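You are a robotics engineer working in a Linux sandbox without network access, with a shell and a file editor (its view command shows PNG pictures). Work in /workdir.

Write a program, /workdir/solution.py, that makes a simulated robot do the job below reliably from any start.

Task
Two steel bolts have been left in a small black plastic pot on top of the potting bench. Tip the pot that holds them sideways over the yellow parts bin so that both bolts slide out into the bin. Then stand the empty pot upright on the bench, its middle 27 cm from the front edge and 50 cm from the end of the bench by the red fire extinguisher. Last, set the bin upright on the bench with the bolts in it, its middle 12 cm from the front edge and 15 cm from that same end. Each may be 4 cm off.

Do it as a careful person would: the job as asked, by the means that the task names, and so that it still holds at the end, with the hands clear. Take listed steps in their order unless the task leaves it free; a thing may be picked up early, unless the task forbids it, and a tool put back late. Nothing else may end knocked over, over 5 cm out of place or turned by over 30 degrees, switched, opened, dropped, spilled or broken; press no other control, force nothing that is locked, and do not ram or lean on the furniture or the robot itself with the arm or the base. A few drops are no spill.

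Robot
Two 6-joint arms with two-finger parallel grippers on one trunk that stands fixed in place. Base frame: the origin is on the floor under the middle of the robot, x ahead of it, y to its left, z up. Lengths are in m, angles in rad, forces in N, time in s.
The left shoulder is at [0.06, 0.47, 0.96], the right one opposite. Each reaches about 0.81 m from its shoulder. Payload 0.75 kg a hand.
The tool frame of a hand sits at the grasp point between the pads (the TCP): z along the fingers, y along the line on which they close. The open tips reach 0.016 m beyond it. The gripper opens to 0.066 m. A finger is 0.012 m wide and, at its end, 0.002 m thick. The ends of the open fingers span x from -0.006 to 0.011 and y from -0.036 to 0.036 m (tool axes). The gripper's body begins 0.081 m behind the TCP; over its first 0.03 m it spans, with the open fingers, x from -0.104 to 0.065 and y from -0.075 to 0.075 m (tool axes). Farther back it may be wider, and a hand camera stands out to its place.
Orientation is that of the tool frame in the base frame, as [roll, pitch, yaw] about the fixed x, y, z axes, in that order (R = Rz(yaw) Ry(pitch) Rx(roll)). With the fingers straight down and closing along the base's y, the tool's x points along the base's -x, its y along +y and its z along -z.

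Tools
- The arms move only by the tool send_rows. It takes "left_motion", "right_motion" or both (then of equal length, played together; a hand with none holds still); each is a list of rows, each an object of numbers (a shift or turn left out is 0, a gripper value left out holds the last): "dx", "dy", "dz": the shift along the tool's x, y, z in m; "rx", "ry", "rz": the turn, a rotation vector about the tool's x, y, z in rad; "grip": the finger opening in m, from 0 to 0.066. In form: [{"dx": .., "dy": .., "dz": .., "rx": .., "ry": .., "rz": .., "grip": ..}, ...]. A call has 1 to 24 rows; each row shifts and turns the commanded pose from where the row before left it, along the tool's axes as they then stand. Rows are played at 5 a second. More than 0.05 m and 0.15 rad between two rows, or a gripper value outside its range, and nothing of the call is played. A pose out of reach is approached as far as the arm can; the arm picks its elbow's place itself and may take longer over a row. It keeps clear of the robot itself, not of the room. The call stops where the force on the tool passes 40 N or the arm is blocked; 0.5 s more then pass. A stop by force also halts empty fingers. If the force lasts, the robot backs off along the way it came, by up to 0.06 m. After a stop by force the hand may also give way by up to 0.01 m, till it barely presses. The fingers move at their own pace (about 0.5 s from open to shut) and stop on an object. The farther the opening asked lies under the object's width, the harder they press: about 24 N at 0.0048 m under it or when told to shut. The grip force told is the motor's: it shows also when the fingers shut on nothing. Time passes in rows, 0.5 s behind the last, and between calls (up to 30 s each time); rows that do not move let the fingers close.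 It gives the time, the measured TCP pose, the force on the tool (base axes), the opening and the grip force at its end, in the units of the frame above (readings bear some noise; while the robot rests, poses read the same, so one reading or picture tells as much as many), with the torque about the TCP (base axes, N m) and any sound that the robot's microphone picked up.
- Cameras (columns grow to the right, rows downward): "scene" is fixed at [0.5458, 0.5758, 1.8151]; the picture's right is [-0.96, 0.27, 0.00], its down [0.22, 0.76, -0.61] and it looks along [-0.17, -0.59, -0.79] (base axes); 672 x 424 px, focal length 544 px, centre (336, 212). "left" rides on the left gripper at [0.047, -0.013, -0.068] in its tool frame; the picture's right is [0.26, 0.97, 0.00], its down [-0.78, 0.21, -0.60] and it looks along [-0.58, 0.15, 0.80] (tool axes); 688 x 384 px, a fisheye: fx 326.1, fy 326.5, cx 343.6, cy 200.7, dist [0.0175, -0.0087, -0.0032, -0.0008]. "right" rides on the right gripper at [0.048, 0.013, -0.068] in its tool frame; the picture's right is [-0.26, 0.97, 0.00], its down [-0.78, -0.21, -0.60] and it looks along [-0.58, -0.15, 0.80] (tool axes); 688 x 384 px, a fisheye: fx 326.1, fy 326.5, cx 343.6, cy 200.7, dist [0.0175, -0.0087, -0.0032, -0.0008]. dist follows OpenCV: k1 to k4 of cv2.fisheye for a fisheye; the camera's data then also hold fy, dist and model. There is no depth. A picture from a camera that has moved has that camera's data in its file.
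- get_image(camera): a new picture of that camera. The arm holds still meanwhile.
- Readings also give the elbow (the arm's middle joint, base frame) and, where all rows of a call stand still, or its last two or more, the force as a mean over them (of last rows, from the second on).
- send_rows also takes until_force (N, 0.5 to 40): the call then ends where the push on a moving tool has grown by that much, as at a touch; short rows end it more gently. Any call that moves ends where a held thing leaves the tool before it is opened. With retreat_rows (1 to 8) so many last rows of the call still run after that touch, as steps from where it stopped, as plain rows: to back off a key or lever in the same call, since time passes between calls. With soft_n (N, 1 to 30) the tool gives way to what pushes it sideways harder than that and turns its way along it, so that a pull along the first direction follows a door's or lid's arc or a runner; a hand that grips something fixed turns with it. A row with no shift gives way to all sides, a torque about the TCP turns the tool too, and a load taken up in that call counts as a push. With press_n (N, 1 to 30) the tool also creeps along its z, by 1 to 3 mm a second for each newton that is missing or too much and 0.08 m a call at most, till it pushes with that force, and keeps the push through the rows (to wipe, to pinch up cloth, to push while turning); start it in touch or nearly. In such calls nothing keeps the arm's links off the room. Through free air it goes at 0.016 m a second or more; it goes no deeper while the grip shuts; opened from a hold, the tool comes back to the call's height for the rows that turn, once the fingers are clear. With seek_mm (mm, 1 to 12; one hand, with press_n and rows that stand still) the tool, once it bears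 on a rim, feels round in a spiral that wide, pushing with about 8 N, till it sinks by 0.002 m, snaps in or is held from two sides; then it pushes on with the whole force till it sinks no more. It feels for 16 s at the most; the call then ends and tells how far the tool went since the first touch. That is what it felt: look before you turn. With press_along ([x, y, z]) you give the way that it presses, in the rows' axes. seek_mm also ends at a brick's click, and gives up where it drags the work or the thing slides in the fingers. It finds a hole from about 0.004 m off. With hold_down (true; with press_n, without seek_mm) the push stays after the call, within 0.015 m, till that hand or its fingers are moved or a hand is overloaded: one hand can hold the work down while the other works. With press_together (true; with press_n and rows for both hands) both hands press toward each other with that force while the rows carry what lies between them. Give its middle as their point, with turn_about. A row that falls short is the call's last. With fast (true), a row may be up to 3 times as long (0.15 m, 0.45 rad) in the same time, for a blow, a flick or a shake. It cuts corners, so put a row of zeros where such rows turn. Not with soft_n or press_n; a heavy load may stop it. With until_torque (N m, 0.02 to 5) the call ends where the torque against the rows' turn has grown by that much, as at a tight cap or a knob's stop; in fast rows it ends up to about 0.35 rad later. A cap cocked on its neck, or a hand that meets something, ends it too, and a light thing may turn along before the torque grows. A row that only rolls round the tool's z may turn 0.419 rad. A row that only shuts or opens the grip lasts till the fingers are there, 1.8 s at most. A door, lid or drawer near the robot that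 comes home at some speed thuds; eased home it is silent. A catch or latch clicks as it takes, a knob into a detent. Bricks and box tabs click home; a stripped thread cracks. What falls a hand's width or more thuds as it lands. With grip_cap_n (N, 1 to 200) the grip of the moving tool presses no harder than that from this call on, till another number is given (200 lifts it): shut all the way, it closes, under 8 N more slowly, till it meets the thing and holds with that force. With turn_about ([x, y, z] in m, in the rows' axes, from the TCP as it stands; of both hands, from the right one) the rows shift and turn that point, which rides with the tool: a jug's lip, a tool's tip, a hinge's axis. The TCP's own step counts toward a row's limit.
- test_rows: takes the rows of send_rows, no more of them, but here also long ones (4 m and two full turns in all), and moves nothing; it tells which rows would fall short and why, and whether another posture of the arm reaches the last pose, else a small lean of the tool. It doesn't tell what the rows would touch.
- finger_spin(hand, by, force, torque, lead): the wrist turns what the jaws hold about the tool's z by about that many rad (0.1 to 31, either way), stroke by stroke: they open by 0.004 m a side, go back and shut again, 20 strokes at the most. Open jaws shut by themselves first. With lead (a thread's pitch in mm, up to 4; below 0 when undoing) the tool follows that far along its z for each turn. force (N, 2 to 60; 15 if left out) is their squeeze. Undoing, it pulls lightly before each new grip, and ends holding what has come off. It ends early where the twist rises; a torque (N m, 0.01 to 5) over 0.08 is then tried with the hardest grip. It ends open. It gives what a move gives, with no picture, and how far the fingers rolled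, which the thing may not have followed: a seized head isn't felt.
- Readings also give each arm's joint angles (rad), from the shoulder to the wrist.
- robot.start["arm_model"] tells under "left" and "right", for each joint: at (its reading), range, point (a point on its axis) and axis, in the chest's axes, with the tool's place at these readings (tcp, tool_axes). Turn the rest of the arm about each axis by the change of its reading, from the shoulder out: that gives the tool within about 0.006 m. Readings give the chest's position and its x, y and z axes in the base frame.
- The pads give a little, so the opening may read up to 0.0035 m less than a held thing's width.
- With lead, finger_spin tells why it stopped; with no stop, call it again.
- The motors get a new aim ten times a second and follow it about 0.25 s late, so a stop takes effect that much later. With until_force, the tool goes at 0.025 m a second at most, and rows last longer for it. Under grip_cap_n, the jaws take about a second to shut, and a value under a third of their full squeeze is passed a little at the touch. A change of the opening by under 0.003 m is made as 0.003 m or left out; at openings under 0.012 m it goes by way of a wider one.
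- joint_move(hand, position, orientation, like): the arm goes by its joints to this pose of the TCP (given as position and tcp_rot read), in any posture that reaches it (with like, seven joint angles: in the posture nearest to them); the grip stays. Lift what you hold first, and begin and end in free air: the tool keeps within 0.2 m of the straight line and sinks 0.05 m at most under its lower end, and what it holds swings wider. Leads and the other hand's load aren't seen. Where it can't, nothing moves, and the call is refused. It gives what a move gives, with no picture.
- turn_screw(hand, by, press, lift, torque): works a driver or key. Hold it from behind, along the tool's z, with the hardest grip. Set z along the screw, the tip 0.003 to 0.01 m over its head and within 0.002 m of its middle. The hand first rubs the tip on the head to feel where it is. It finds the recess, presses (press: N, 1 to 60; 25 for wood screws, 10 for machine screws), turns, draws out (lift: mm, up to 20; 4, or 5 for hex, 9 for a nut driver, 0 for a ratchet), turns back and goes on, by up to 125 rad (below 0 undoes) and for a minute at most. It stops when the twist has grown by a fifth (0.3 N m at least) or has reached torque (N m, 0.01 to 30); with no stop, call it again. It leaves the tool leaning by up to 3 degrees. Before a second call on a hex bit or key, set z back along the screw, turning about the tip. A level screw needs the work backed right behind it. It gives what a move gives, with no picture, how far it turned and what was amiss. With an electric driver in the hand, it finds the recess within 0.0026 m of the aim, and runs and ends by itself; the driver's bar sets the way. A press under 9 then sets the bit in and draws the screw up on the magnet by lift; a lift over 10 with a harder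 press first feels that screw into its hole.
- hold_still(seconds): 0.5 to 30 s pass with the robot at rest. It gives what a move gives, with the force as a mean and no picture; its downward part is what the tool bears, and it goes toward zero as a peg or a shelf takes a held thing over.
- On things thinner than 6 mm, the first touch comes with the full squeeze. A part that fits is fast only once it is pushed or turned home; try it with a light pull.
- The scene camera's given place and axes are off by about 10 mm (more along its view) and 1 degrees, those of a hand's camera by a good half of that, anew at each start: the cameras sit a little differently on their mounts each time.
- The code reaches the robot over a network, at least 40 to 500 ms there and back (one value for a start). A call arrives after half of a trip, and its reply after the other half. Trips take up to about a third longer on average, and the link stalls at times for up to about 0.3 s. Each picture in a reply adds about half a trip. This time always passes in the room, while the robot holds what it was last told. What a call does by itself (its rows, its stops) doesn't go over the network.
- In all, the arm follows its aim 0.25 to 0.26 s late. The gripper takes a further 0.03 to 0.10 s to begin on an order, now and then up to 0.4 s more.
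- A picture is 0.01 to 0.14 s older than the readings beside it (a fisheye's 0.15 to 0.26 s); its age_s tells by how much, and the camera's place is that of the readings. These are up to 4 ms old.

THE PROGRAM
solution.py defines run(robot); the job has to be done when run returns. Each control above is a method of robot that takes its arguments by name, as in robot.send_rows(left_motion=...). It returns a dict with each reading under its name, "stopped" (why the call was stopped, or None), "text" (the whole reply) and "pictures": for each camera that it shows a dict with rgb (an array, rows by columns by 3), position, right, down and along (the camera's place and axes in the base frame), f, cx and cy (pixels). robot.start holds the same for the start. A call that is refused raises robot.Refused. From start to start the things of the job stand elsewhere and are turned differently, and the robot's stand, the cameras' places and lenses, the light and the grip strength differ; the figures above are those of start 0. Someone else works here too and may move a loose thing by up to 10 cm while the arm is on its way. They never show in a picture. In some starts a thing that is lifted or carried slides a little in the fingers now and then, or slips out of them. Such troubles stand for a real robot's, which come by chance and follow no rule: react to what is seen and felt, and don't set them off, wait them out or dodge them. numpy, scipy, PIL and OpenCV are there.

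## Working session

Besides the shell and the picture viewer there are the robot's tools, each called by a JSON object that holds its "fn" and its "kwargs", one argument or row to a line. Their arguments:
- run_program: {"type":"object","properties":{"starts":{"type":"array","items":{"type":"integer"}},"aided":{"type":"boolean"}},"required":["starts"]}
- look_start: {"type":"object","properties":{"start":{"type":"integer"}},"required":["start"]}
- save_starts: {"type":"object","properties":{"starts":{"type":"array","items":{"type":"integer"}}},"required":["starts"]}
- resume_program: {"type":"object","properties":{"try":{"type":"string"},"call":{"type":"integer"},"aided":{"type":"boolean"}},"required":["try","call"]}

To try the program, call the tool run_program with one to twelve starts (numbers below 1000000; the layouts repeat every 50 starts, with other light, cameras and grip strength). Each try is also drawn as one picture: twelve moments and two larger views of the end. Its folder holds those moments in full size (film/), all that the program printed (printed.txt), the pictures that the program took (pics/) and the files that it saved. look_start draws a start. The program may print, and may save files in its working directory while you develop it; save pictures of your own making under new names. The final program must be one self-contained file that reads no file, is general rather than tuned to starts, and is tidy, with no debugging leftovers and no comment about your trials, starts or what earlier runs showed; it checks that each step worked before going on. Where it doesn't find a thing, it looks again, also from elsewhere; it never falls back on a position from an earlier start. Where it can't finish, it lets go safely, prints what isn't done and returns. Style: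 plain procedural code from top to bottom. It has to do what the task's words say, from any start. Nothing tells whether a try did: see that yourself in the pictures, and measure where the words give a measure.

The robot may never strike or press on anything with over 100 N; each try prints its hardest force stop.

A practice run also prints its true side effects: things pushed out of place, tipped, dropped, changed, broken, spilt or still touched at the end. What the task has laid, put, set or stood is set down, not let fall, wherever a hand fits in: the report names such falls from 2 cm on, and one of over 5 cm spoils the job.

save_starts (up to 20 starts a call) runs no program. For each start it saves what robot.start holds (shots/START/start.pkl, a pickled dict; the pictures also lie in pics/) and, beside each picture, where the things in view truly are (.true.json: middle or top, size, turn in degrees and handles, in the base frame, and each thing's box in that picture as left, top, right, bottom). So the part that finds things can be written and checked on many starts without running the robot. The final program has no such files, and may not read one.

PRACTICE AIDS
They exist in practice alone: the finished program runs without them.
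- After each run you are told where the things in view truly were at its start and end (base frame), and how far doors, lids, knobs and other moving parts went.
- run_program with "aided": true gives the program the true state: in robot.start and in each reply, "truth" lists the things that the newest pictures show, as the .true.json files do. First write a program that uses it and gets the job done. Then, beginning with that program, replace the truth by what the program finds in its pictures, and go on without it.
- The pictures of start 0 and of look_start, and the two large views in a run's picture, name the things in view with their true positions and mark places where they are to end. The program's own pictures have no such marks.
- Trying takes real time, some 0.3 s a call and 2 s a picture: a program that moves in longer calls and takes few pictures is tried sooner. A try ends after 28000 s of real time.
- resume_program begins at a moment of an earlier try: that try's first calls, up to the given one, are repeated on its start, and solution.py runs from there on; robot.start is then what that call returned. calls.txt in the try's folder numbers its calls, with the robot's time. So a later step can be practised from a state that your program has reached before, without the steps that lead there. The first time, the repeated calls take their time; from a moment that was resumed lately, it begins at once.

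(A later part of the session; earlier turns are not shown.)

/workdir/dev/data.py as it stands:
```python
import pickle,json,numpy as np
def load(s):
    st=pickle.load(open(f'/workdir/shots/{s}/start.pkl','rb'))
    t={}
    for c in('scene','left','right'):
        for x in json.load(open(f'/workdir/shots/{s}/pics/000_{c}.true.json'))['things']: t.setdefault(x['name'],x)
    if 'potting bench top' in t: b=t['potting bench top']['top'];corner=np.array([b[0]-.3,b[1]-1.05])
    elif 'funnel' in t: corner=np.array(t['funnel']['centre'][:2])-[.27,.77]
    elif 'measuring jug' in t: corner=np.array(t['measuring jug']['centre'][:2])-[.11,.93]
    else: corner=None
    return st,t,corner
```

```bash
cd /workdir/dev; cat p3_main.py; cat dbg.py; cat build.sh
```

```text
# ---------------------------------------------------------------- finding the bench and the things

def look_down(job, hands, spot, height, headings=COMPASS, lengthwise=None):
    """A picture from above a spot, as straight down as one of the hands can manage; None if neither reaches.

    The hand prefers to head along the lengthwise direction, so that a long thing shows between its fingers.
    """
    views = (((26, 42), 0.0), ((48,), 0.035), ((56,), 0.08), ((64,), 0.13))
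    for (slants, short), hand in itertools.product(views, hands):
        arm, lens = job["arms"][hand], job["lens"][hand][:3, 3]
        joints = inverse(arm, job["aim"][hand])[0]
        options = []
        for heading, slant in itertools.product(headings, np.radians(slants)):
            rotation = turn("z", heading) @ turn("y", -slant) @ turn("x", np.pi)
            eye = np.append(spot, BENCH_HEIGHT + height) - short * level(heading) + lens[1] * rotation[:, 1]
            tool = pose(rotation, eye - rotation @ lens)
            value = min(ease(arm, tool[None]), 0.25)
            cost = 0.3 * slant + 0.02 * np.abs(inverse(arm, tool)[0] - joints).max()
            if lengthwise is not None:
                cost -= 0.2 * (level(heading) @ lengthwise) ** 2
            if value > 0.1:
                options.append((value - cost, tool))
        if options:
            call_up(job, hand, max(options, key=lambda option: option[0])[1])
            return snap(job, hand)
    return None


def nearer_first(spot):
    return HANDS if spot[1] > -0.08 else HANDS[::-1]


def overview(job):
    """What the scene camera shows clearly with both arms out of the way: the bench's corner, the pot, the bin."""
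    park(job, HANDS)
    picture = snap(job, "scene")
    found = {shape["name"]: detect(picture, shape, *SEARCH_AREA) for shape in (POT, BIN)}
    found["corner"] = find_corner(picture, *CORNER_AREA)
    return {name: value for name, (value, share) in found.items() if share > 0.45}


def measure_corner(job):
    """Find the bench's front right corner with the right hand's camera."""
    low, high = np.array(CORNER_AREA)
    spots = [low + part * (high - low) for part in ([0.5, 0.5], [0.5, 0.8], [0.8, 0.4], [0.3, 0.3])]
    if "corner" in job["view"]:
        spots.insert(0, job["view"]["corner"])
    for spot in spots:
        for _ in range(3):
            picture = look_down(job, ["right"], spot + 0.02, 0.23, np.radians(np.arange(15, 76, 10)))
            corner, share = (None, 0.0) if picture is None else find_corner(picture, spot - 0.13, spot + 0.13)
            if share < 0.6:
                break
            if np.linalg.norm(corner - spot) < 0.035:
                job["corner"] = corner
                return
            spot = corner
    raise Unfinished("the bench's corner by the fire extinguisher wasn't found")


def note_bolts(job, picture, shape, frame):
    """Count the bolts in a thing. One that has been seen in the bin stays there, even if a later view hides it."""
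    known = job["bolts"]["bin"] if shape is BIN and job["tips"] else 0
    job["bolts"][shape["name"]] = max(known, count_bolts(picture, shape, frame))


def measure_thing(job, shape):
    """Find the pot or the bin with a hand's camera: where it was last seen, or else anywhere on the bench."""
    name = shape["name"]
    guesses = [known[name] for known in (job["view"], job) if name in known]
    guesses += [standing(shape, job["corner"] + [x, y], np.pi / 2) for x in (0.14, 0.3) for y in (0.55, 0.35, 0.15)]
    for guess in guesses:
        for _ in range(3):
            spot = guess[:2, 3]
            picture = look_down(job, nearer_first(spot), spot, LOOK_HEIGHT,
                                lengthwise=guess[:3, 1] if shape is BIN else None)
            if picture is None:
                break
            guess, share = detect(picture, shape, np.maximum(spot - 0.16, job["corner"]), spot + 0.16,
                                  (-0.012, 0.004, 0.02))
            if share < 0.45:
                break
            if np.linalg.norm(guess[:2, 3] - spot) < 0.045:
                job[name] = standing(shape, guess[:2, 3], bearing(guess[:3, 0]))
                note_bolts(job, picture, shape, guess)
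                return
    raise Unfinished(f"the {name} wasn't found standing on the bench")


def recount(job):
    """Look into the bin from other sides as long as a bolt that has left the pot doesn't show in it."""
    spot = job["bin"][:2, 3]
    for headings in COMPASS.reshape(4, -1):
        if not job["tips"] or job["bolts"]["pot"] or job["bolts"]["bin"] == 2:
            return
        picture = look_down(job, nearer_first(spot), spot, LOOK_HEIGHT, headings, job["bin"][:3, 1])
        frame, share = (None, 0.0) if picture is None else find_again(picture, BIN, job["bin"])
        if share > 0.3:
            note_bolts(job, picture, BIN, frame)


def displacement(shape, first, second):
    """How far apart two poses of a standing thing are, counting a turn of the bin by its ends."""
    spin = wrapped(2 * (bearing(first[:3, 0]) - bearing(second[:3, 0]))) / 2
    return np.linalg.norm(first[:2, 3] - second[:2, 3]) + shape["rim"][1] * abs(spin)


def take_stock(job, handled):
    """Measure the things just handled and any others that have moved, till the scene camera shows all at rest."""
    for _ in range(4):
        before, job["view"] = job["view"], overview(job)
        for shape in (BIN, POT):
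            old, new = before.get(shape["name"]), job["view"].get(shape["name"])
            if shape not in handled and old is not None and (new is None or displacement(shape, old, new) > 0.012):
                handled = handled + [shape]
        if not handled:
            return
        for shape in handled:
            measure_thing(job, shape)
        recount(job)
        handled = []


def goal(job, shape, place):
    """Where a thing is to stand: by the hands' measures, averaged with the scene camera's where it has one."""
    name, view = shape["name"], job["view"]
    if name in view and "corner" in view:
        difference = job[name][:2, 3] - job["corner"] - (view[name][:2, 3] - view["corner"])
        if np.linalg.norm(difference) < 0.035:
            return job["corner"] + place + difference / 2
    return job["corner"] + place


def misplacement(job, shape, place):
    return np.linalg.norm(job[shape["name"]][:2, 3] - goal(job, shape, place))


# ---------------------------------------------------------------- taking up and setting down

def sight(job, hand, shape, allowance):
    """Correct the pose of the thing under the hand from the hand's picture."""
    name = shape["name"]
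    old = job[name]
    frame, share = find_again(snap(job, hand), shape, old)
    if share < 0.3 or displacement(shape, old, frame) > allowance:
        raise Setback(f"the {name} isn't where it was")
    spin = wrapped(2 * (bearing(frame[:3, 0]) - bearing(old[:3, 0]))) / 2 if shape is BIN else 0.0
    job[name] = standing(shape, frame[:2, 3], bearing(old[:3, 0]) + spin)
    job[name][2, 3] += np.clip(frame[2, 3] - job[name][2, 3], -0.028, 0.028)


def take(job, hand, shape, hold):
    """Come down on a thing's wall with open fingers, looking on the way, and pinch it."""
    name = shape["name"]
    call_up(job, hand, raised(job[name] @ hold, HOVER))
    offset = np.zeros(3)
    stages = ((0.06, 0.035), (0.022, 0.022), (0.0, 0.015)) if shape is POT else ((0.065, 0.04), (0.0, 0.03))
    for height, allowance in stages:
        sight(job, hand, shape, allowance)
        target = raised(job[name] @ hold, height)
        follow(job, hand, shifted(target, offset), stride=0.02)
        offset = home_in(job, hand, target, 0.006 if height > 0.03 else 0.003)
    job["load"] = {"hand": hand, "shape": shape, "hold": hold}
    set_grip(job, hand, 0.0)


def lift(job, hand, height):
    """Raise what the hand holds by a height. Gives how far the arm hangs below its aim."""
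    target = raised(measured(job, hand), height)
    follow(job, hand, raised(job["aim"][hand], height + 0.015), stride=0.02)
    return max(home_in(job, hand, target, 0.008, 1)[2], 0.0)


def check_hold(job):
    """Measure how the pot sits in the fingers."""
    hold, share = find_held_pot(snap(job, "left"), job["load"]["hold"])
    if share > 0.3 and abs(np.linalg.norm(hold[:2, 3]) - POT["rim"][2]) < 0.022:
        job["load"]["hold"] = hold
    return job["load"]["hold"]


def release(job, hand):
    job["load"] = None
    set_grip(job, hand, 0.04)
    follow(job, hand, raised(job["aim"][hand], 0.07), stride=0.015)


def set_down(job, hand):
    """Lower what the hand holds till the bench bears it, and let go."""
    free_force = 15.0
    for _ in range(20):
        height = measured(job, hand)[2, 3]
        follow(job, hand, raised(job["aim"][hand], -0.008), stride=0.004)
        sunk, force = height - measured(job, hand)[2, 3], job["reading"][hand + "_contact_force"][2]
        if sunk < 0.003 and force > free_force + 3:
            break
        if sunk > 0.005:
            free_force = force
    follow(job, hand, raised(job["aim"][hand], 0.008), stride=0.004)
    release(job, hand)


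def stand_pot(job, place):
    """Carry the held pot to a place and stand it there upright."""
    hold = job["load"]["hold"]
    for last in (False, True):
        value, frame = pot_stations(job, place, hold, job["aim"]["left"])[0]
        if value <= -1:
            raise Setback("the pot can't be carried to its place")
        follow(job, "left", pot_transit(job, hold, job["aim"]["left"], raised(frame @ hold, HOVER)),
               stride=0.035, twist=0.12)
        if not last:
            hold = check_hold(job)
    target = raised(frame @ hold, 0.03)
    follow(job, "left", raised(target, 0.015), stride=0.025)
    home_in(job, "left", target, 0.006)
    held = measured(job, "left") @ np.linalg.inv(hold)
    if held[2, 2] < np.cos(0.25) or np.linalg.norm(held[:3, 3] - frame[:3, 3]) > 0.07:
        raise Setback("the pot hasn't arrived upright above its place")
    set_down(job, "left")


def let_go(job):
    """After a setback: stand down what a hand still holds, and free the fingers."""
    for attempt in range(3):
        try:
            load = job["load"]
            if load and not pinching(job, load["hand"]):
                release(job, load["hand"])
            elif load and load["shape"] is POT and attempt < 2:
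                places = [job["pot"][:2, 3], job["corner"] + POT_PLACE, job["corner"] + [0.12, 0.6]]
                stand_pot(job, max(places, key=lambda place: min(pot_room(job, place), 0.04)))
            elif load:
                set_down(job, load["hand"])
            park(job, HANDS)
            return
        except (Setback, job["robot"].Refused) as trouble:
            print("Setback:", trouble)


# ---------------------------------------------------------------- the steps of the job

def move_bin(job, hands, place):
    """Carry the bin, upright and just above the bench, to a place."""
    (value, hold, frame), hand = max(((plan_bin_move(job, hand, place), hand) for hand in hands),
                                     key=lambda option: option[0][0])
    if value <= 0:
        raise Unfinished("no hand can get a hold on the bin")
    take(job, hand, BIN, hold)
    frame[2, 3] = job["bin"][2, 3]
    sag = lift(job, hand, BIN_LIFT)
    follow(job, hand, slide_path(job["bin"], frame, BIN_LIFT + sag) @ hold, stride=0.025, twist=0.1)
    home_in(job, hand, raised(frame @ hold, BIN_LIFT), 0.006)
    set_down(job, hand)


def make_room(job, place, last_tilt):
    """Move the bin to the middle of the bench if it is out of reach for tipping, or in the pot's way."""
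    best = (outlook(job, place, last_tilt), None, None)
    if best[0] > 0.15:
        return
    for hand, y in itertools.product(HANDS, (-0.06, -0.03, 0.0, 0.03)):
        middle = np.array([job["corner"][0] + 0.115, y])
        value, _, frame = plan_bin_move(job, hand, middle)
        if value > 0:
            value = min(value + 0.1, outlook(dict(job, bin=frame), place, last_tilt)) - 0.03
            best = max(best, (value, hand, middle), key=lambda option: option[0])
    if best[1]:
        move_bin(job, [best[1]], best[2])
        take_stock(job, [BIN])


def check_bin_stays(job):
    """Make sure from the scene camera that the bin, which the pot hides from the hand, hasn't been moved."""
    before = job["view"].get("bin")
    if before is None:
        return
    picture = snap(job, "scene")
    frame, share = detect(picture, BIN, before[:2, 3] - 0.13, before[:2, 3] + 0.13)
    if share > 0.2 and displacement(BIN, before, frame) > 0.018 \
            and match(picture, BIN, frame) > match(picture, BIN, before) + 0.1:
        job["bin"] = standing(BIN, job["bin"][:2, 3] + frame[:2, 3] - before[:2, 3], bearing(frame[:3, 0]))
        raise Setback("the bin has been moved")


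def tip_pot(job, sag, last_tilt):
    """Bring the lifted pot over the bin, tip it slowly past the level and tip it back."""
    hold = check_hold(job)
    value, approach, path = plan_tipping(job, hold, job["aim"]["left"], last_tilt)
    if value <= 0:
        raise Setback("the pot can't be tipped over the bin with this hold")
    check_bin_stays(job)
    follow(job, "left", approach, stride=0.035, twist=0.12)
    check_bin_stays(job)
    follow(job, "left", raised(path[:3], sag), twist=0.06)
    offset = home_in(job, "left", path[2], 0.006)
    check_bin_stays(job)
    follow(job, "left", shifted(path[3:], offset), twist=0.035)
    job["reading"] = job["robot"].hold_still(seconds=1.0)
    job["tips"] += 1
    follow(job, "left", raised(path[::-1], HEADROOM))


def move_pot(job, last_tilt):
    """Take the pot, tip it over the bin if a tilt is given, and stand it at its place."""
    make_room(job, goal(job, POT, POT_PLACE), last_tilt)
    place = goal(job, POT, POT_PLACE)
    value, hold, frame = plan_pot_move(job, place, last_tilt)
    if value <= 0 or pot_room(job, place) < 0.005:
        raise Unfinished("the left hand can't get the pot to where it has to go")
    job["pot"] = frame
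    take(job, "left", POT, hold)
    sag = lift(job, "left", CARRY_HEIGHT)
    if last_tilt:
        tip_pot(job, sag, last_tilt)
    stand_pot(job, place)


def steps_left(job, tolerance):
    """The steps of the job that the latest measures don't show as done, in their order."""
    done = {TIP: job["tips"] > 0 and job["bolts"]["pot"] == 0,
            STAND: misplacement(job, POT, POT_PLACE) < tolerance,
            SET: misplacement(job, BIN, BIN_PLACE) < tolerance}
    return [step for step in done if not done[step]]


def do_step(job, step):
    """Try a step once. Gives the things that have to be measured afterwards."""
    if step == SET:
        move_bin(job, HANDS[::-1], goal(job, BIN, BIN_PLACE))
        return [BIN]
    if step == STAND:
        move_pot(job, None)
        return [POT]
    move_pot(job, np.radians(140 if job["tips"] else 125))
    return [POT, BIN]


def work(job):
    """Measure, do the first step that is still open, and measure again, till none is left or the tries run out."""
    handled = [BIN, POT]
    for tries_left in range(12, -1, -1):
        try:
            if "corner" not in job:
                job["view"] = overview(job)
                measure_corner(job)
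            take_stock(job, handled)
            job["open"] = steps_left(job, 0.02 if tries_left > 6 else 0.03)
            if not job["open"] or not tries_left:
                return
            handled = do_step(job, job["open"][0])
        except Setback as trouble:
            print("Setback:", trouble)
            let_go(job)
            handled = [POT, BIN]


def run(robot):
    start = robot.start
    job = {"robot": robot, "reading": start, "load": None, "tips": 0, "bolts": {}, "open": [TIP, STAND, SET],
           "arms": {hand: arm_geometry(start, hand) for hand in HANDS},
           "mount": {hand: (0.42, np.zeros(3)) for hand in HANDS}}
    job["aim"] = {hand: measured(job, hand) for hand in HANDS}
    job["lens"] = {hand: np.linalg.inv(job["aim"][hand]) @ camera_pose(start["pictures"][hand]) for hand in HANDS}
    try:
        work(job)
    except (Unfinished, robot.Refused) as trouble:
        print("Giving up:", trouble)
    let_go(job)
    for step in job["open"]:
        print("Not done:", step)
    if TIP not in job["open"] and job["bolts"]["bin"] < 2:
        print(f"Not confirmed: the pot is empty, but only {job['bolts']['bin']} of the 2 bolts can be seen in the bin")
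    elif not job["open"]:
        print("Done: both bolts are in the bin, and the pot and the bin stand at their places")


# ================= development wrapper =================
import pickle as _pk, sys as _sys, traceback as _tb
_real_run = run
_JOB = {}
_real_snap = snap
def snap(job, camera):
    p = _real_snap(job, camera); _JOB['job'] = job; e = job['robot'].log[-1]
    e['job'] = {k: _pk.loads(_pk.dumps(job[k])) for k in ('mount', 'lens', 'corner', 'pot', 'bin', 'load', 'view', 'bolts') if k in job}
    return p
class _Spy:
    def __init__(s, robot):
        s._r = robot; s.start = robot.start; s.Refused = robot.Refused; s.log = []; s.last = robot.start; s.n = 0; s.seen = {}
        s.note('start', {}, robot.start)
    def note(s, name, kw, r):
        if 'clock' in r: s.last = r
        stack = [f.name for f in _tb.extract_stack()[:-2] if f.filename.endswith('solution.py')][2:]
        e = dict(n=s.n, name=name, stack=stack, kw={k: (len(v) if isinstance(v, list) and k.endswith('motion') else v) for k, v in kw.items()},
                 reading={k: v for k, v in s.last.items() if k not in ('pictures', 'truth', 'arm_model')}, truth=r.get('truth'), pictures={})
        if 'job' in _JOB: e['aim'] = dict(_JOB['job']['aim'])
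        for c, p in r.get('pictures', {}).items():
            e['pictures'][c] = dict(p, rgb=cv2.imencode('.png', p['rgb'])[1])
        s.log.append(e); s.n += 1
        if name != 'get_image':
            odd = r.get('stopped') or (r.get('heard') if 'tip_pot' not in stack else None)
            if odd: print(f'  [{s.n-1} t={s.last["clock"]}]', '>'.join(stack[-4:]), odd[:70])
    def __getattr__(s, name):
        def call(**kw):
            r = getattr(s._r, name)(**kw); s.note(name, kw, r); return r
        return call
def run(robot):
    np.set_printoptions(precision=3, suppress=True, linewidth=200)
    spy = _Spy(robot)
    try: _real_run(spy)
    finally:
        _pk.dump(spy.log, open('log.pkl', 'wb')); j = _JOB['job']
        print('corner', j.get('corner'), 'tips', j['tips'], 'bolts', j['bolts'])
cd /workdir/dev; cat p0_head.py p1_see.py p2_plan.py p3_main.py $1 > ../solution.py; python -c "exec(open('/workdir/solution.py').read())"
```

```bash
cd /workdir; ls runs | tail -40; ls runs/018_start6* ; cat dev/tr.py; cat dev/sg.py; cat dev/mc.py
```

```text
014_start9
015_start15
015_start16
015_start17
015_start18
015_start19
015_start20
015_start23
015_start25
015_start26
015_start27
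015_start4
015_start5
016_start1
016_start2
016_start21
016_start28
016_start29
016_start30
016_start32
016_start33
016_start34
016_start35
016_start4
016_start8
017_start15
017_start26
017_start28
018_start15
018_start24
018_start26
018_start28
018_start36
018_start37
018_start38
018_start39
018_start40
018_start41
018_start42
018_start6
calls.txt
film
film.png
log.pkl
pics
printed.txt
solution.py
import sys,pickle,numpy as np
exec(open('/workdir/dev/p0_head.py').read())
np.set_printoptions(precision=3,suppress=True,linewidth=220)
log=pickle.load(open(f'/workdir/runs/{sys.argv[1]}/log.pkl','rb'));a,b=int(sys.argv[2]),int(sys.argv[3])
for e in log[a:b]:
    s=''
    for x in e['truth'] or []:
        if x['name'] in('nursery pot','parts bin'): s+=f" {x['name'][-3:]} {np.array(x['centre'])} y{x['yaw']:.0f} t{x['tilt']:.0f}"
    h='right' if 'right_motion' in e['kw'] else 'left'
    r=e['reading']
    print(e['n'],r['clock'],'>'.join(e['stack'][-4:])[-38:],list(e['kw'].values())[:1],h[0],np.array(r[h+'_position']),'w',r[h+'_gripper_width'],'F',np.array(r[h+'_contact_force']).round(0),s)
exec(open('/workdir/dev/hv.py').read())
def fixed(e,log):
    p=pic_of(e);cam=list(e['pictures'])[0]
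    if cam!='scene':
        p['tool']=camera_pose(p)@np.linalg.inv(e['job']['lens'][cam]);p['position']=p['position']+p['tool'][:3,:3]@e['job']['mount'][cam][1]
        p['rgb']=cv2.imdecode(e['pictures'][cam]['rgb'],1);p.update(colour_layers(p))
    return p
if __name__=='__main__':
  for name,log in logs(sys.argv[1]):
    print(name)
    for e in log:
        if e['name']=='get_image' and 'left' in e['pictures']:
            p=fixed(e,log);t=tframe(truth(log,e['n'],POT),POT)
            if 'sight' in e['stack'] and 'move_bin' not in e['stack']:
                old=e['job']['pot'];f,s=find_again(p,POT,old)
                if f is None: print('none');continue
                print('   sight',e['n'],'toolz',p['tool'][2,3].round(3),'err',(f[:3,3]-t[:3,3])*1000,'lean',np.degrees(f[:2,2]).round(1),'share',round(s,2),'mount',e['job']['mount']['left'][1]*1000)
            if 'check_hold' in e['stack']:
                h,s=find_held_pot(p,e['job']['load']['hold']);x=truth(log,e['n'],POT)
                print('   hold',e['n'],'r',np.linalg.norm(h[:2,3]).round(4),'depth',-h[2,3].round(4),'share',round(s,2),'w',e['reading']['left_gripper_width'],'tilt est',np.degrees(np.arccos((p['tool']@np.linalg.inv(h))[2,2])).round(0),'true',x['tilt'])
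        if 'set_grip' in e['stack'] and 'take' in e['stack'] and 'move_bin' not in e['stack']: print('   pinch z',e['reading']['left_position'][2],'w',e['reading']['left_gripper_width'],'tilt',truth(log,e['n'],POT)['tilt'])
exec(open('/workdir/dev/p0_head.py').read()+open('/workdir/dev/p1_see.py').read()+open('/workdir/dev/p2_plan.py').read()+open('/workdir/dev/p3_main.py').read())
from data import *
import sys
from multiprocessing import Pool
np.set_printoptions(precision=3,suppress=True,linewidth=220)
def nudge(job,name,rng):
    shape=POT if name=='pot' else BIN
    for _ in range(100):
        a=rng.uniform(0,7);d=rng.uniform(.06,.1)*level(np.array(a));f=shifted(job[name],d)
        pts=carried(f,outline(shape['rim'],0.)[0]);o=BIN if shape is POT else POT
        if (pts[:,:2].min(0)-job['corner']).min()>0.0 and pts[:,0].max()-job['corner'][0]<.40 and side_distance(o,job[o['name']],pts).min()>.01:
            job[name]=f;job['hist'].append(f'nudge {name} {f[:2,3]}');return
def move_bin(job,hands,place):
    (value, hold, frame), hand = max(((plan_bin_move(job, hand, place), hand) for hand in hands),key=lambda option: option[0][0])
    if value<=0: raise Unfinished('bin hold')
    job['bin']=frame;job['hist'].append(f'bin {hand} {value:.2f} {frame[:2,3]}');job['worst']=min(job['worst'],value)
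def take_stock(job,h): pass
def take(job,hand,shape,hold): job['hold']=hold
def lift(job,hand,h): return 0
def tip_pot(job,sag,t): job['tips']+=1;job['bolts']['pot']=0
def stand_pot(job,place): job['pot']=standing(POT,place,0.);job['hist'].append('pot')
def one(k):
    rng=np.random.default_rng(k);s=k%50;st,t,c=load(s)
    if c is None: c=np.array({3:[.33,-.28],6:[.38,-.28],18:[.33,-.28],20:[.28,-.33],25:[.38,-.33],29:[.33,-.28],32:[.28,-.28],48:[.38,-.28]}[s])
    job=dict(arms={h:arm_geometry(st,h) for h in HANDS},corner=c-[.01,.02]+rng.normal(0,.006,2),view={},tips=0,bolts={'pot':2,'bin':0},hist=[],worst=1)
    job['aim']={h:pose(turn('y',np.pi),job['arms'][h]['shoulder']+[.24,0,.2]) for h in HANDS}
    job['pot']=standing(POT,t['nursery pot']['centre'],0.);job['bin']=standing(BIN,t['parts bin']['centre'],np.radians(t['parts bin']['yaw']))
    job['hist'].append(f"c {job['corner']} pot {job['pot'][:2,3]} bin {job['bin'][:2,3]} {t['parts bin']['yaw']}")
    when,what=[(0,'pot'),(0,'bin'),(1,'bin'),(1,'pot'),(2,'pot'),(9,'pot')][k//50%6]
    try:
        for i in range(8):
            if i==when: nudge(job,what,rng)
            left=steps_left(job,.02)
            if not left: return None
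            do_step(job,left[0])
        return k,'loop',job['hist']
    except Unfinished as u: return k,str(u),job['hist']
if __name__=='__main__':
  with Pool(2) as p:
    R=[r for r in p.map(one,eval(sys.argv[1]),chunksize=5) if r]
  for r in R: print(r[0],r[1],*r[2],sep=' | ')
  print(len(R),'failed')
```

```bash
cd /workdir; cat runs/018_start6/printed.txt; cat runs/018_start24/printed.txt; cat runs/018_start28/printed.txt
```

```text
Setback: the bin isn't where it was
  [41 t=86.1] do_step>move_pot>tip_pot>follow stopped in row 7 (left hand): the held thing left the tool; the comman
Setback: stopped in row 7 (left hand): the held thing left the tool; the commanded pose is now the measured one
Done: both bolts are in the bin, and the pot and the bin stand at their places
corner [ 0.369 -0.304] tips 1 bolts {'bin': 2, 'pot': 0}
  [55 t=103.4] do_step>move_pot>tip_pot>follow stopped in row 5 (left hand): the held thing left the tool; the comman
Setback: stopped in row 5 (left hand): the held thing left the tool; the commanded pose is now the measured one
Done: both bolts are in the bin, and the pot and the bin stand at their places
corner [ 0.364 -0.353] tips 1 bolts {'bin': 2, 'pot': 0}
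Giving up: the bin wasn't found standing on the bench
Not done: tip both bolts from the pot into the bin
Not done: stand the pot at its place
Not done: set the bin at its place
corner [ 0.314 -0.406] tips 1 bolts {'bin': 0, 'pot': 0}
```

```bash
cd /workdir/dev; python tr.py 018_start6 22 46; echo; python tr.py 018_start24 40 58; echo; python tr.py 018_start28 10 36
```

```text
22 52.2 look_down>call_up>travel>follow [15] l [0.502 0.312 1.088] w 0.0659 F [-22.  14. -14.]  pot [0.512 0.312 0.926] y0 t0 bin [0.508 0.051 0.917] y32 t0
23 52.2 measure_thing>look_down>snap>snap ['left'] l [0.502 0.312 1.088] w 0.0659 F [-22.  14. -14.]  pot [0.512 0.312 0.926] y0 t0 bin [0.508 0.051 0.917] y32 t0
24 56.4 look_down>call_up>travel>follow [15] l [0.489 0.064 1.086] w 0.0659 F [ 10. -10.  10.]  pot [0.512 0.312 0.926] y0 t0 bin [0.508 0.051 0.917] y32 t0
25 56.4 measure_thing>look_down>snap>snap ['left'] l [0.489 0.064 1.086] w 0.0659 F [ 10. -10.  10.]  pot [0.512 0.312 0.926] y0 t0 bin [0.508 0.051 0.917] y32 t0
26 64.6 overview>park>travel>follow [24] l [0.369 0.432 1.159] w 0.0659 F [15. -3. 10.]  pot [0.512 0.312 0.926] y0 t0 bin [0.508 0.051 0.917] y32 t0
27 66.2 overview>park>travel>follow [5] l [0.306 0.472 1.157] w 0.0659 F [13. -1.  8.]  pot [0.512 0.312 0.926] y0 t0 bin [0.508 0.051 0.917] y32 t0
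28 66.2 take_stock>overview>snap>snap ['scene'] l [0.306 0.472 1.157] w 0.0659 F [13. -1.  8.]  pot [0.512 0.312 0.926] y0 t0 bin [0.508 0.051 0.917] y32 t0
29 73.6 take>call_up>travel>follow [23] l [0.509 0.348 1.09 ] w 0.0659 F [ 2. -0.  7.]  pot [0.512 0.312 0.926] y0 t0 bin [0.508 0.051 0.917] y32 t0
30 73.6 take>sight>snap>snap ['left'] l [0.509 0.348 1.09 ] w 0.0659 F [ 2. -0.  7.]  pot [0.512 0.312 0.926] y0 t0 bin [0.508 0.051 0.917] y32 t0
31 75.2 do_step>move_pot>take>follow [3] l [0.503 0.343 1.037] w 0.0659 F [ 3. -0.  8.]  pot [0.512 0.312 0.926] y0 t0 bin [0.508 0.051 0.917] y32 t0
32 76.0 move_pot>take>home_in>follow [1] l [0.502 0.342 1.031] w 0.0659 F [ 2. -1.  7.]  pot [0.512 0.312 0.926] y0 t0 bin [0.508 0.051 0.917] y32 t0
33 76.0 take>sight>snap>snap ['left'] l [0.502 0.342 1.031] w 0.0659 F [ 2. -1.  7.]  pot [0.512 0.312 0.926] y0 t0 bin [0.508 0.051 0.917] y32 t0
34 77.3 do_step>move_pot>take>follow [2] l [0.497 0.342 0.995] w 0.0659 F [ 2. -1.  7.]  pot [0.512 0.312 0.926] y0 t0 bin [0.508 0.051 0.917] y32 t0
35 77.3 take>sight>snap>snap ['left'] l [0.497 0.342 0.995] w 0.0659 F [ 2. -1.  7.]  pot [0.512 0.312 0.926] y0 t0 bin [0.508 0.051 0.917] y32 t0
36 78.7 do_step>move_pot>take>follow [2] l [0.494 0.342 0.968] w 0.0659 F [ 2. -2.  6.]  pot [0.512 0.312 0.926] y0 t0 bin [0.508 0.051 0.917] y32 t0
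37 80.1 move_pot>take>set_grip>follow [1] l [0.493 0.342 0.967] w 0.0085 F [-2.  2.  4.]  pot [0.51  0.314 0.927] y-2 t1 bin [0.508 0.051 0.917] y32 t0
38 82.1 do_step>move_pot>lift>follow [7] l [0.493 0.341 1.064] w 0.0044 F [  1.   0. -11.]  pot [0.513 0.316 1.011] y3 t10 bin [0.508 0.051 0.917] y32 t0
39 82.1 tip_pot>check_hold>snap>snap ['left'] l [0.493 0.341 1.064] w 0.0044 F [  1.   0. -11.]  pot [0.513 0.316 1.012] y3 t10 bin [0.508 0.051 0.917] y32 t0
40 82.1 tip_pot>check_bin_stays>snap>snap ['scene'] l [0.493 0.341 1.064] w 0.0044 F [  1.   0. -11.]  pot [0.513 0.316 1.013] y3 t10 bin [0.508 0.051 0.917] y32 t0
41 86.1 do_step>move_pot>tip_pot>follow [12] l [0.545 0.225 1.11 ] w 0.0 F [-4.  4. -4.]  pot [0.565 0.294 0.926] y-36 t0 bin [0.508 0.051 0.917] y32 t0
42 87.1 let_go>release>set_grip>follow [1] l [0.545 0.225 1.11 ] w 0.04 F [ 2. -2.  2.]  pot [0.565 0.294 0.926] y-36 t0 bin [0.508 0.051 0.917] y32 t0
43 88.7 work>let_go>release>follow [5] l [0.543 0.227 1.183] w 0.04 F [-14.  13. -12.]  pot [0.565 0.294 0.926] y-36 t0 bin [0.508 0.051 0.917] y32 t0
44 94.1 let_go>park>travel>follow [24] l [0.353 0.463 1.158] w 0.0659 F [14. -2.  9.]  pot [0.565 0.294 0.926] y-36 t0 bin [0.508 0.051 0.917] y32 t0
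45 95.5 let_go>park>travel>follow [4] l [0.304 0.473 1.158] w 0.0659 F [12. -0.  9.]  pot [0.565 0.294 0.926] y-36 t0 bin [0.508 0.051 0.917] y32 t0

40 76.9 measure_thing>look_down>snap>snap ['left'] l [ 0.493 -0.025  1.08 ] w 0.0655 F [-20.  20. -10.]  pot [0.512 0.239 0.926] y0 t0 bin [0.479 0.005 0.917] y89 t0
41 84.2 overview>park>travel>follow [18] l [0.307 0.465 1.159] w 0.0655 F [12. -2.  8.]  pot [0.512 0.239 0.926] y0 t0 bin [0.479 0.005 0.917] y89 t0
42 84.2 take_stock>overview>snap>snap ['scene'] l [0.307 0.465 1.159] w 0.0655 F [12. -2.  8.]  pot [0.512 0.239 0.926] y0 t0 bin [0.479 0.005 0.917] y89 t0
43 90.2 take>call_up>travel>follow [17] l [0.465 0.217 1.087] w 0.0655 F [-0.  1.  5.]  pot [0.512 0.239 0.926] y0 t0 bin [0.479 0.005 0.917] y89 t0
44 90.2 take>sight>snap>snap ['left'] l [0.465 0.217 1.087] w 0.0655 F [-0.  1.  5.]  pot [0.512 0.239 0.926] y0 t0 bin [0.479 0.005 0.917] y89 t0
45 92.1 do_step>move_pot>take>follow [4] l [0.469 0.216 1.022] w 0.0655 F [2. 0. 7.]  pot [0.512 0.239 0.926] y0 t0 bin [0.479 0.005 0.917] y89 t0
46 92.1 take>sight>snap>snap ['left'] l [0.469 0.216 1.022] w 0.0655 F [2. 0. 7.]  pot [0.512 0.239 0.926] y0 t0 bin [0.479 0.005 0.917] y89 t0
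47 93.5 do_step>move_pot>take>follow [2] l [0.468 0.218 0.983] w 0.0655 F [ 1. -0.  7.]  pot [0.512 0.239 0.926] y0 t0 bin [0.479 0.005 0.917] y89 t0
48 93.5 take>sight>snap>snap ['left'] l [0.468 0.218 0.983] w 0.0655 F [ 1. -0.  7.]  pot [0.512 0.239 0.926] y0 t0 bin [0.479 0.005 0.917] y89 t0
49 94.9 do_step>move_pot>take>follow [2] l [0.468 0.219 0.965] w 0.0655 F [ 2. -1.  7.]  pot [0.512 0.239 0.926] y0 t0 bin [0.479 0.005 0.917] y89 t0
50 95.7 move_pot>take>home_in>follow [1] l [0.469 0.221 0.962] w 0.0655 F [ 2. -1.  7.]  pot [0.512 0.239 0.926] y0 t0 bin [0.479 0.005 0.917] y89 t0
51 97.0 move_pot>take>set_grip>follow [1] l [0.47  0.222 0.961] w 0.0067 F [0. 1. 6.]  pot [0.507 0.241 0.929] y7 t5 bin [0.479 0.005 0.917] y89 t0
52 99.0 do_step>move_pot>lift>follow [7] l [0.471 0.223 1.06 ] w 0.0033 F [  1.  -1. -10.]  pot [0.509 0.237 1.022] y3 t7 bin [0.479 0.005 0.917] y89 t0
53 99.0 tip_pot>check_hold>snap>snap ['left'] l [0.471 0.223 1.06 ] w 0.0033 F [  1.  -1. -10.]  pot [0.509 0.237 1.023] y3 t7 bin [0.479 0.005 0.917] y89 t0
54 99.0 tip_pot>check_bin_stays>snap>snap ['scene'] l [0.471 0.223 1.06 ] w 0.0033 F [  1.  -1. -10.]  pot [0.51  0.237 1.023] y3 t7 bin [0.479 0.005 0.917] y89 t0
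55 103.4 do_step>move_pot>tip_pot>follow [10] l [0.456 0.093 1.13 ] w 0.0 F [ 8. -4.  6.]  pot [0.46  0.104 0.926] y-2 t0 bin [0.479 0.002 0.917] y89 t0
56 104.5 let_go>release>set_grip>follow [1] l [0.455 0.092 1.13 ] w 0.04 F [ 5. -4.  5.]  pot [0.46  0.104 0.926] y-2 t0 bin [0.479 0.002 0.917] y89 t0
57 106.1 work>let_go>release>follow [5] l [0.453 0.095 1.204] w 0.04 F [-17.  10. -12.]  pot [0.46  0.104 0.926] y-2 t0 bin [0.479 0.002 0.917] y89 t0

10 26.9 call_up>park>travel>follow [24] r [ 0.319 -0.463  1.159] w 0.066 F [12.  1.  8.]  pot [0.462 0.119 0.926] y0 t0 bin [ 0.491 -0.071  0.917] y-135 t0
11 27.7 call_up>park>travel>follow [1] r [ 0.304 -0.47   1.158] w 0.066 F [12.  1.  8.]  pot [0.462 0.119 0.926] y0 t0 bin [ 0.491 -0.071  0.917] y-135 t0
12 30.9 look_down>call_up>travel>follow [13] l [0.46  0.107 1.085] w 0.066 F [-20.  15. -11.]  pot [0.462 0.119 0.926] y0 t0 bin [ 0.491 -0.071  0.917] y-135 t0
13 30.9 measure_thing>look_down>snap>snap ['left'] l [0.46  0.107 1.085] w 0.066 F [-20.  15. -11.]  pot [0.462 0.119 0.926] y0 t0 bin [ 0.491 -0.071  0.917] y-135 t0
14 34.9 overview>park>travel>follow [13] l [0.305 0.468 1.158] w 0.066 F [12. -1.  9.]  pot [0.462 0.119 0.926] y0 t0 bin [ 0.491 -0.071  0.917] y-135 t0
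15 34.9 take_stock>overview>snap>snap ['scene'] l [0.305 0.468 1.158] w 0.066 F [12. -1.  9.]  pot [0.462 0.119 0.926] y0 t0 bin [ 0.491 -0.071  0.917] y-135 t0
16 47.0 take>call_up>travel>follow [19] r [ 0.452 -0.125  1.056] w 0.066 F [-17. -22. -11.]  pot [0.462 0.119 0.926] y0 t0 bin [ 0.491 -0.071  0.917] y-135 t0
17 47.0 take>sight>snap>snap ['right'] l [0.303 0.469 1.157] w 0.066 F [ 8. -0.  2.]  pot [0.462 0.119 0.926] y0 t0 bin [ 0.491 -0.071  0.917] y-135 t0
18 49.3 make_room>move_bin>take>follow [3] r [ 0.462 -0.113  1.01 ] w 0.066 F [4. 6. 7.]  pot [0.462 0.119 0.926] y0 t0 bin [ 0.469 -0.087  0.918] y-136 t0
19 49.3 take>sight>snap>snap ['right'] l [0.302 0.469 1.158] w 0.066 F [ 7. -0.  2.]  pot [0.462 0.119 0.926] y0 t0 bin [ 0.455 -0.097  0.917] y-137 t0
20 51.9 make_room>move_bin>take>follow [4] r [ 0.451 -0.117  0.924] w 0.066 F [16. 21.  2.]  pot [0.462 0.119 0.926] y0 t0 bin [ 0.41  -0.128  0.917] y-137 t0
21 52.9 move_bin>take>home_in>follow [2] r [ 0.45  -0.117  0.935] w 0.066 F [-2. -3. -8.]  pot [0.462 0.119 0.926] y0 t0 bin [ 0.41  -0.128  0.917] y-137 t0
22 53.7 move_bin>take>home_in>follow [1] r [ 0.451 -0.116  0.945] w 0.066 F [-2. -5. -8.]  pot [0.462 0.119 0.926] y0 t0 bin [ 0.41  -0.128  0.917] y-137 t0
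23 54.9 move_bin>take>set_grip>follow [1] r [ 0.45  -0.115  0.946] w 0.002 F [ 7.  9. -0.]  pot [0.462 0.119 0.926] y0 t0 bin [ 0.397 -0.142  0.919] y-136 t1
24 56.1 make_room>move_bin>lift>follow [3] r [ 0.451 -0.114  0.986] w 0.002 F [-6. -9. -9.]  pot [0.462 0.119 0.926] y0 t0 bin [ 0.398 -0.14   0.959] y-136 t1
25 57.1 move_bin>lift>home_in>follow [2] r [ 0.451 -0.114  0.972] w 0.002 F [19. 23.  4.]  pot [0.462 0.119 0.926] y0 t0 bin [ 0.398 -0.141  0.945] y-136 t2
26 58.2 move_pot>make_room>move_bin>follow [3] r [ 0.393 -0.098  0.967] w 0.002 F [15. 22.  2.]  pot [0.462 0.119 0.926] y0 t0 bin [ 0.339 -0.124  0.94 ] y-136 t2
27 59.4 make_room>move_bin>set_down>follow [3] r [ 0.393 -0.098  0.961] w 0.002 F [13. 22.  2.]  pot [0.462 0.119 0.926] y0 t0 bin [ 0.338 -0.125  0.934] y-136 t2
28 60.6 make_room>move_bin>set_down>follow [3] r [ 0.393 -0.098  0.956] w 0.002 F [12. 18.  2.]  pot [0.462 0.119 0.926] y0 t0 bin [ 0.338 -0.124  0.929] y-136 t2
29 61.8 make_room>move_bin>set_down>follow [3] r [ 0.392 -0.098  0.949] w 0.002 F [11. 17.  2.]  pot [0.462 0.119 0.926] y0 t0 bin [ 0.338 -0.125  0.922] y-136 t2
30 63.0 make_room>move_bin>set_down>follow [3] r [ 0.392 -0.098  0.946] w 0.002 F [11. 19.  7.]  pot [0.462 0.119 0.926] y0 t0 bin [ 0.338 -0.125  0.919] y-136 t1
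31 64.2 make_room>move_bin>set_down>follow [3] r [ 0.391 -0.099  0.947] w 0.002 F [-3. -6. -7.]  pot [0.462 0.119 0.926] y0 t0 bin [ 0.337 -0.126  0.919] y-136 t2
32 65.1 set_down>release>set_grip>follow [1] r [ 0.391 -0.099  0.947] w 0.0401 F [-2. -5. -6.]  pot [0.462 0.119 0.926] y0 t0 bin [ 0.337 -0.126  0.917] y-136 t0
33 66.7 move_bin>set_down>release>follow [5] r [ 0.392 -0.097  1.016] w 0.0401 F [-5. -9. -9.]  pot [0.462 0.119 0.926] y0 t0 bin [ 0.337 -0.126  0.917] y-136 t0
34 67.5 park>travel>rise>follow [1] r [ 0.392 -0.097  1.04 ] w 0.0401 F [ -8. -13.  -8.]  pot [0.462 0.119 0.926] y0 t0 bin [ 0.337 -0.126  0.917] y-136 t0
35 71.9 overview>park>travel>follow [19] r [ 0.304 -0.469  1.16 ] w 0.066 F [11. -0.  8.]  pot [0.462 0.119 0.926] y0 t0 bin [ 0.337 -0.126  0.917] y-136 t0
```

```bash
cd /workdir/dev; cat > wd.py <<'E'
import sys,glob,pickle,numpy as np
for d in sorted(glob.glob('/workdir/runs/'+sys.argv[1])):
    try: log=pickle.load(open(d+'/log.pkl','rb'))
    except Exception: continue
    out=[];cur=None
    for e in log:
        st=e['stack']
        if e['name']=='get_image': continue
        h='right' if 'right_motion' in e['kw'] else 'left'
        w=e['reading'][h+'_gripper_width']
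        if 'set_grip' in st and 'take' in st:
            cur=[('B' if 'move_bin' in st else 'P')+':'];out.append(cur)
        if cur is not None:
            if 'release' in st: cur=None;continue
            tag='g' if 'take' in st else 'l' if 'lift' in st else 't' if 'tip_pot' in st else 'd' if 'set_down' in st else 's'
            if tag!='d': cur.append(f"{tag}{w*1000:.1f}"+('!' if e['reading'].get('stopped') else ''))
    for c in out:
        if c[0][0]==sys.argv[2]: print(d.split('/')[-1],*c)
E
python wd.py '01[5-8]*' P
```

```text
015_start15 P: g8.6 l8.2 l8.2 t8.2 t8.2 t8.2 t8.2 t8.2 t8.2 s8.2 s8.2 s8.2 s8.2 s8.2
015_start16 P: g11.1 l7.8 t6.9 t6.9 t6.9 t6.9 t6.9 t4.8 s4.8 s4.8 s4.8 s4.8 s4.8
015_start17 P: g8.7 l8.1 t6.8 t5.9 t5.9 t5.9 t5.9 t5.9 s5.9 s5.9 s5.9
015_start18 P: g10.8 l7.4 t7.2 t7.2 t7.2 t7.2 t7.2 t7.2 t7.0 s7.0 s7.0 s7.0 s7.0 s7.0
015_start19 P: g8.7 l7.0 t6.6 t6.6 t6.6 t5.1 t5.1 t5.1 s3.7 s3.7 s3.7 s3.7 s3.6
015_start19 P: g10.0 l9.5 l9.5 s9.5 s9.4 s9.4 s9.2 s9.2
015_start20 P: g10.7 l8.9 t8.5 t8.5 t8.5 t8.5 t8.5 t8.5 s8.5 s8.5 s8.5 s8.5
015_start23 P: g8.2 l7.8 l7.8 t7.8 t7.8 t7.8 t7.8 t7.8 t7.8 s7.8 s7.8 s7.8 s7.8 s7.8
015_start25 P: g10.6 l8.1 l7.8 t7.8 t7.8 t7.6 t7.6 t7.6 t7.6 s7.6 s7.6 s7.6 s7.6
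015_start26 P: g6.5 l5.0 l5.0 t4.3 t4.3 t4.3 t4.3 t4.3 s2.9 s2.9 s2.9 s2.9 s2.9
015_start27 P: g9.8 l8.4 t8.2 t8.2 t8.2 t8.2 t8.2 t8.2 s8.2 s8.2 s8.2 s8.2
015_start5 P: g10.2 l6.2 l6.2 t6.2 t6.2 t6.2 t6.2 t6.2 t5.9 s5.9 s5.9 s5.9 s5.9
016_start1 P: g8.6 l7.7 t7.7 t7.7 t7.7 t7.7 t7.7 t7.7 s7.7 s7.7 s7.7
016_start2 P: g8.0 l6.2 l6.2 t6.0 t6.2 t6.0 t4.4 t4.4 t4.4 s4.4 s4.4 s4.2 s4.2 s4.2
016_start21 P: g8.8 l6.5 t6.5 t6.3 t6.3 t6.1 t6.1 t6.1 s6.1 s6.1 s6.1 s6.1
016_start28 P: g7.8 l7.1 l7.1 t7.1 t7.1 t7.1 t7.1 t7.1 t7.1 s6.8 s6.5 s7.1 s3.1 s2.7
016_start28 P: g10.5 l8.2 l8.2 s8.2 s8.2 s8.2 s8.2 s8.2
016_start29 P: g12.5 l12.2 t4.5 t4.3 t4.3 t4.3 t4.3 t4.3 s3.8 s3.8 s3.6
016_start30 P: g9.0 l8.6 t8.0 t7.9 t7.9 t7.9 t7.9 t7.0 s6.5 s6.5 s6.5 s6.5
016_start32 P: g10.0 l0.0!
016_start32 P: g10.3 l8.9 t7.0 t6.5 t6.5 t6.5 t5.7 t5.7 t5.7 s5.4 s5.4 s5.4
016_start33 P: g8.9 l8.4 t8.2 t8.2 t8.2 t8.2 t8.2 t8.2 s8.2 s8.2 s8.2
016_start34 P: g8.7 l8.7 t8.7 t8.7 t8.7 t8.7 t8.7 t8.7 s8.7 s8.7 s8.7 s8.7 s8.7
016_start35 P: g5.7 l4.7 l4.7 t4.5 t4.5 t4.5 t4.5 t4.5 t4.3 s4.3 s4.3 s4.3
016_start4 P: g7.6 l7.2 t7.2 t7.2 t7.2 t7.2 t7.2 t7.2 s7.2 s7.2 s7.2 s7.2 s7.2
016_start8 P: g11.3 l8.7 l8.7 t8.6 t8.5 t8.5 t8.5 t8.5 t8.5 s8.5 s8.5 s8.5 s8.5 s8.5
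017_start15 P: g10.5 l8.6 l8.6 t8.6 t8.6 t8.6 t8.6 t8.6 s8.6 s8.6 s8.6
017_start26 P: g12.9 l0.0!
017_start26 P: g11.4 l8.5 l8.5 t6.7 t6.7 t6.7 t5.1 t5.1 t4.3 s4.2 s4.2 s4.2 s4.2 s4.2
017_start26 P: g0.0
017_start26 P: g5.7 l3.4 l1.8 s1.8 s1.8 s1.8 s1.8 s1.8
017_start26 P: g0.0
017_start26 P: g0.0
017_start28 P: g11.2 l8.2 l8.2 t7.1 t7.1 t7.1 t7.1 t7.1 t6.5 s6.5 s6.5 s6.1 s6.5 s6.5
018_start15 P: g9.7 l8.2 l8.2 t8.2 t8.2 t8.2 t8.2 t8.2 t8.2 s8.2 s8.2 s8.2 s8.2
018_start24 P: g6.7 l3.3 t0.0!
018_start24 P: g8.9 l8.5 l8.5 t7.8 t7.8 t7.8 t7.8 t7.8 t7.8 s7.0 s7.0 s7.0 s7.0 s7.0
018_start26 P: g6.3 l3.4 l3.4 t1.8 t1.8 t1.8 t1.8 t1.8 t1.8 s1.8 s1.8 s1.8 s1.8 s1.8
018_start28 P: g8.8 l7.8 l7.8 t7.8 t7.8 t7.8 t7.8 t7.8 t7.8 s7.1 s7.1 s6.8 s6.8 s6.8
018_start36 P: g9.1 l7.7 l7.7 t7.7 t7.7 t7.7 t7.7 t7.7 t7.7 s7.7 s7.7 s7.7 s7.7
018_start37 P: g9.8 l7.9 l7.9 t7.7 t7.7 t7.7 t7.7 t7.7 t7.7 s7.7 s7.7 s7.7 s7.7
018_start38 P: g8.7 l0.0!
018_start38 P: g12.1 l8.7 l8.7 t8.4 t8.4 t8.4 t8.4 t8.4 t7.7 s7.7 s7.7 s7.7
018_start39 P: g10.5 l0.0!
018_start39 P: g9.6 l8.1 l8.1 t6.3 t6.3 t6.3 t6.3 t6.3 t6.3 s6.3 s6.3 s6.3 s6.3 s6.0
018_start40 P: g11.5 l8.3 t8.3 t8.0 t8.0 t8.0 t8.0 t8.0 s8.0 s8.0 s8.0 s8.0
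018_start41 P: g9.9 l8.4 l8.4 t8.3 t8.3 t8.3 t8.4 t8.4 t8.3 s8.3 s8.3 s8.3 s8.3
018_start42 P: g5.3 l3.9 t3.4 t3.1 t3.1 t3.1 t3.1 t3.1 s2.8 s2.8 s2.8 s2.8
018_start6 P: g8.5 l4.4 t0.0!
018_start6 P: g10.4 l7.8 l7.8 t7.8 t7.8 t7.8 t7.8 t7.8 t7.4 s7.4 s7.4 s7.4
```

```bash
cd /workdir/dev; ls; OMP_NUM_THREADS=1 timeout 550 python sg.py '018*' | grep -v sight
```

```text
aided.py
bf.py
build.sh
cb.py
cl.py
cnt.py
collar.py
data.py
dbg.py
ds.py
ev.py
exp1.py
exp2.py
gv.py
hv.py
kin.py
lv.py
mc.py
mont.py
p0_head.py
p1_see.py
p2_plan.py
p3_main.py
rect.py
rect2.py
rect3.py
sg.py
sh.py
study.py
study2.py
t1.py
t10.py
t2.py
t3.py
t4.py
t5.py
t6.py
t7.py
t8.py
t9.py
tall.py
tplan.py
tr.py
tsee.py
wd.py
z.py
018_start15
   pinch z 0.9652 w 0.0097 tilt 3
   hold 53 r 0.0427 depth 0.0101 share 0.6 w 0.0082 tilt est 6.0 true 5
   hold 64 r 0.0422 depth 0.0084 share 0.56 w 0.0082 tilt est 2.0 true 2
018_start24
   pinch z 0.9613 w 0.0067 tilt 5
   hold 53 r 0.0417 depth 0.0095 share 0.58 w 0.0033 tilt est 7.0 true 7
   pinch z 0.9621 w 0.0089 tilt 3
   hold 77 r 0.0418 depth 0.0073 share 0.69 w 0.0085 tilt est 3.0 true 3
   hold 88 r 0.0419 depth 0.0062 share 0.54 w 0.007 tilt est 10.0 true 9
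018_start26
   pinch z 0.9664 w 0.0063 tilt 4
   hold 55 r 0.0427 depth 0.0078 share 0.5 w 0.0034 tilt est 8.0 true 7
   hold 66 r 0.0444 depth 0.0003 share 0.52 w 0.0018 tilt est 4.0 true 1
018_start28
   pinch z 0.9624 w 0.0088 tilt 2
   hold 53 r 0.0428 depth 0.0041 share 0.52 w 0.0078 tilt est 4.0 true 5
   hold 64 r 0.0428 depth 0.0064 share 0.5 w 0.0071 tilt est 4.0 true 5
018_start36
   pinch z 0.9622 w 0.0091 tilt 3
   hold 27 r 0.0445 depth 0.0127 share 0.44 w 0.0077 tilt est 7.0 true 3
   hold 38 r 0.0436 depth 0.0087 share 0.56 w 0.0077 tilt est 4.0 true 7
018_start37
   pinch z 0.9638 w 0.0098 tilt 1
   hold 25 r 0.0433 depth 0.0032 share 0.56 w 0.0079 tilt est 3.0 true 7
   hold 36 r 0.0435 depth 0.0034 share 0.54 w 0.0077 tilt est 2.0 true 10
018_start38
   pinch z 0.9588 w 0.0087 tilt 5
   pinch z 0.9546 w 0.0121 tilt 8
   hold 52 r 0.0416 depth 0.017 share 0.5 w 0.0087 tilt est 10.0 true 9
   hold 63 r 0.0414 depth 0.0236 share 0.5 w 0.0077 tilt est 3.0 true 6
018_start39
   pinch z 0.9591 w 0.0105 tilt 6
   pinch z 0.9597 w 0.0096 tilt 6
   hold 107 r 0.0423 depth 0.0107 share 0.54 w 0.0081 tilt est 7.0 true 5
   hold 118 r 0.0446 depth 0.0101 share 0.56 w 0.0063 tilt est 6.0 true 4
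018_start40
   pinch z 0.957 w 0.0115 tilt 5
   hold 24 r 0.0434 depth 0.0104 share 0.46 w 0.0083 tilt est 3.0 true 7
   hold 35 r 0.0428 depth 0.0132 share 0.58 w 0.008 tilt est 1.0 true 7
018_start41
   pinch z 0.9637 w 0.0099 tilt 1
   hold 26 r 0.0447 depth 0.0102 share 0.44 w 0.0084 tilt est 6.0 true 2
   hold 37 r 0.0442 depth 0.0099 share 0.52 w 0.0083 tilt est 2.0 true 5
018_start42
   pinch z 0.9615 w 0.0053 tilt 4
   hold 25 r 0.0416 depth 0.0079 share 0.73 w 0.0039 tilt est nan true 4
   hold 36 r 0.0415 depth 0.0072 share 0.71 w 0.0028 tilt est 4.0 true 4
018_start6
   pinch z 0.9673 w 0.0085 tilt 1
   hold 39 r 0.0463 depth 0.005 share 0.56 w 0.0044 tilt est 7.0 true 10
   pinch z 0.967 w 0.0104 tilt 1
   hold 64 r 0.0443 depth 0.0064 share 0.58 w 0.0078 tilt est 4.0 true 6
   hold 75 r 0.0447 depth 0.005 share 0.6 w 0.0074 tilt est 5.0 true 2/workdir/dev/sg.py:20: RuntimeWarning: invalid value encountered in arccos
  print('   hold',e['n'],'r',np.linalg.norm(h[:2,3]).round(4),'depth',-h[2,3].round(4),'share',round(s,2),'w',e['reading']['left_gripper_width'],'tilt est',np.degrees(np.arccos((p['tool']@np.linalg.inv(h))[2,2])).round(0),'true',x['tilt'])
```

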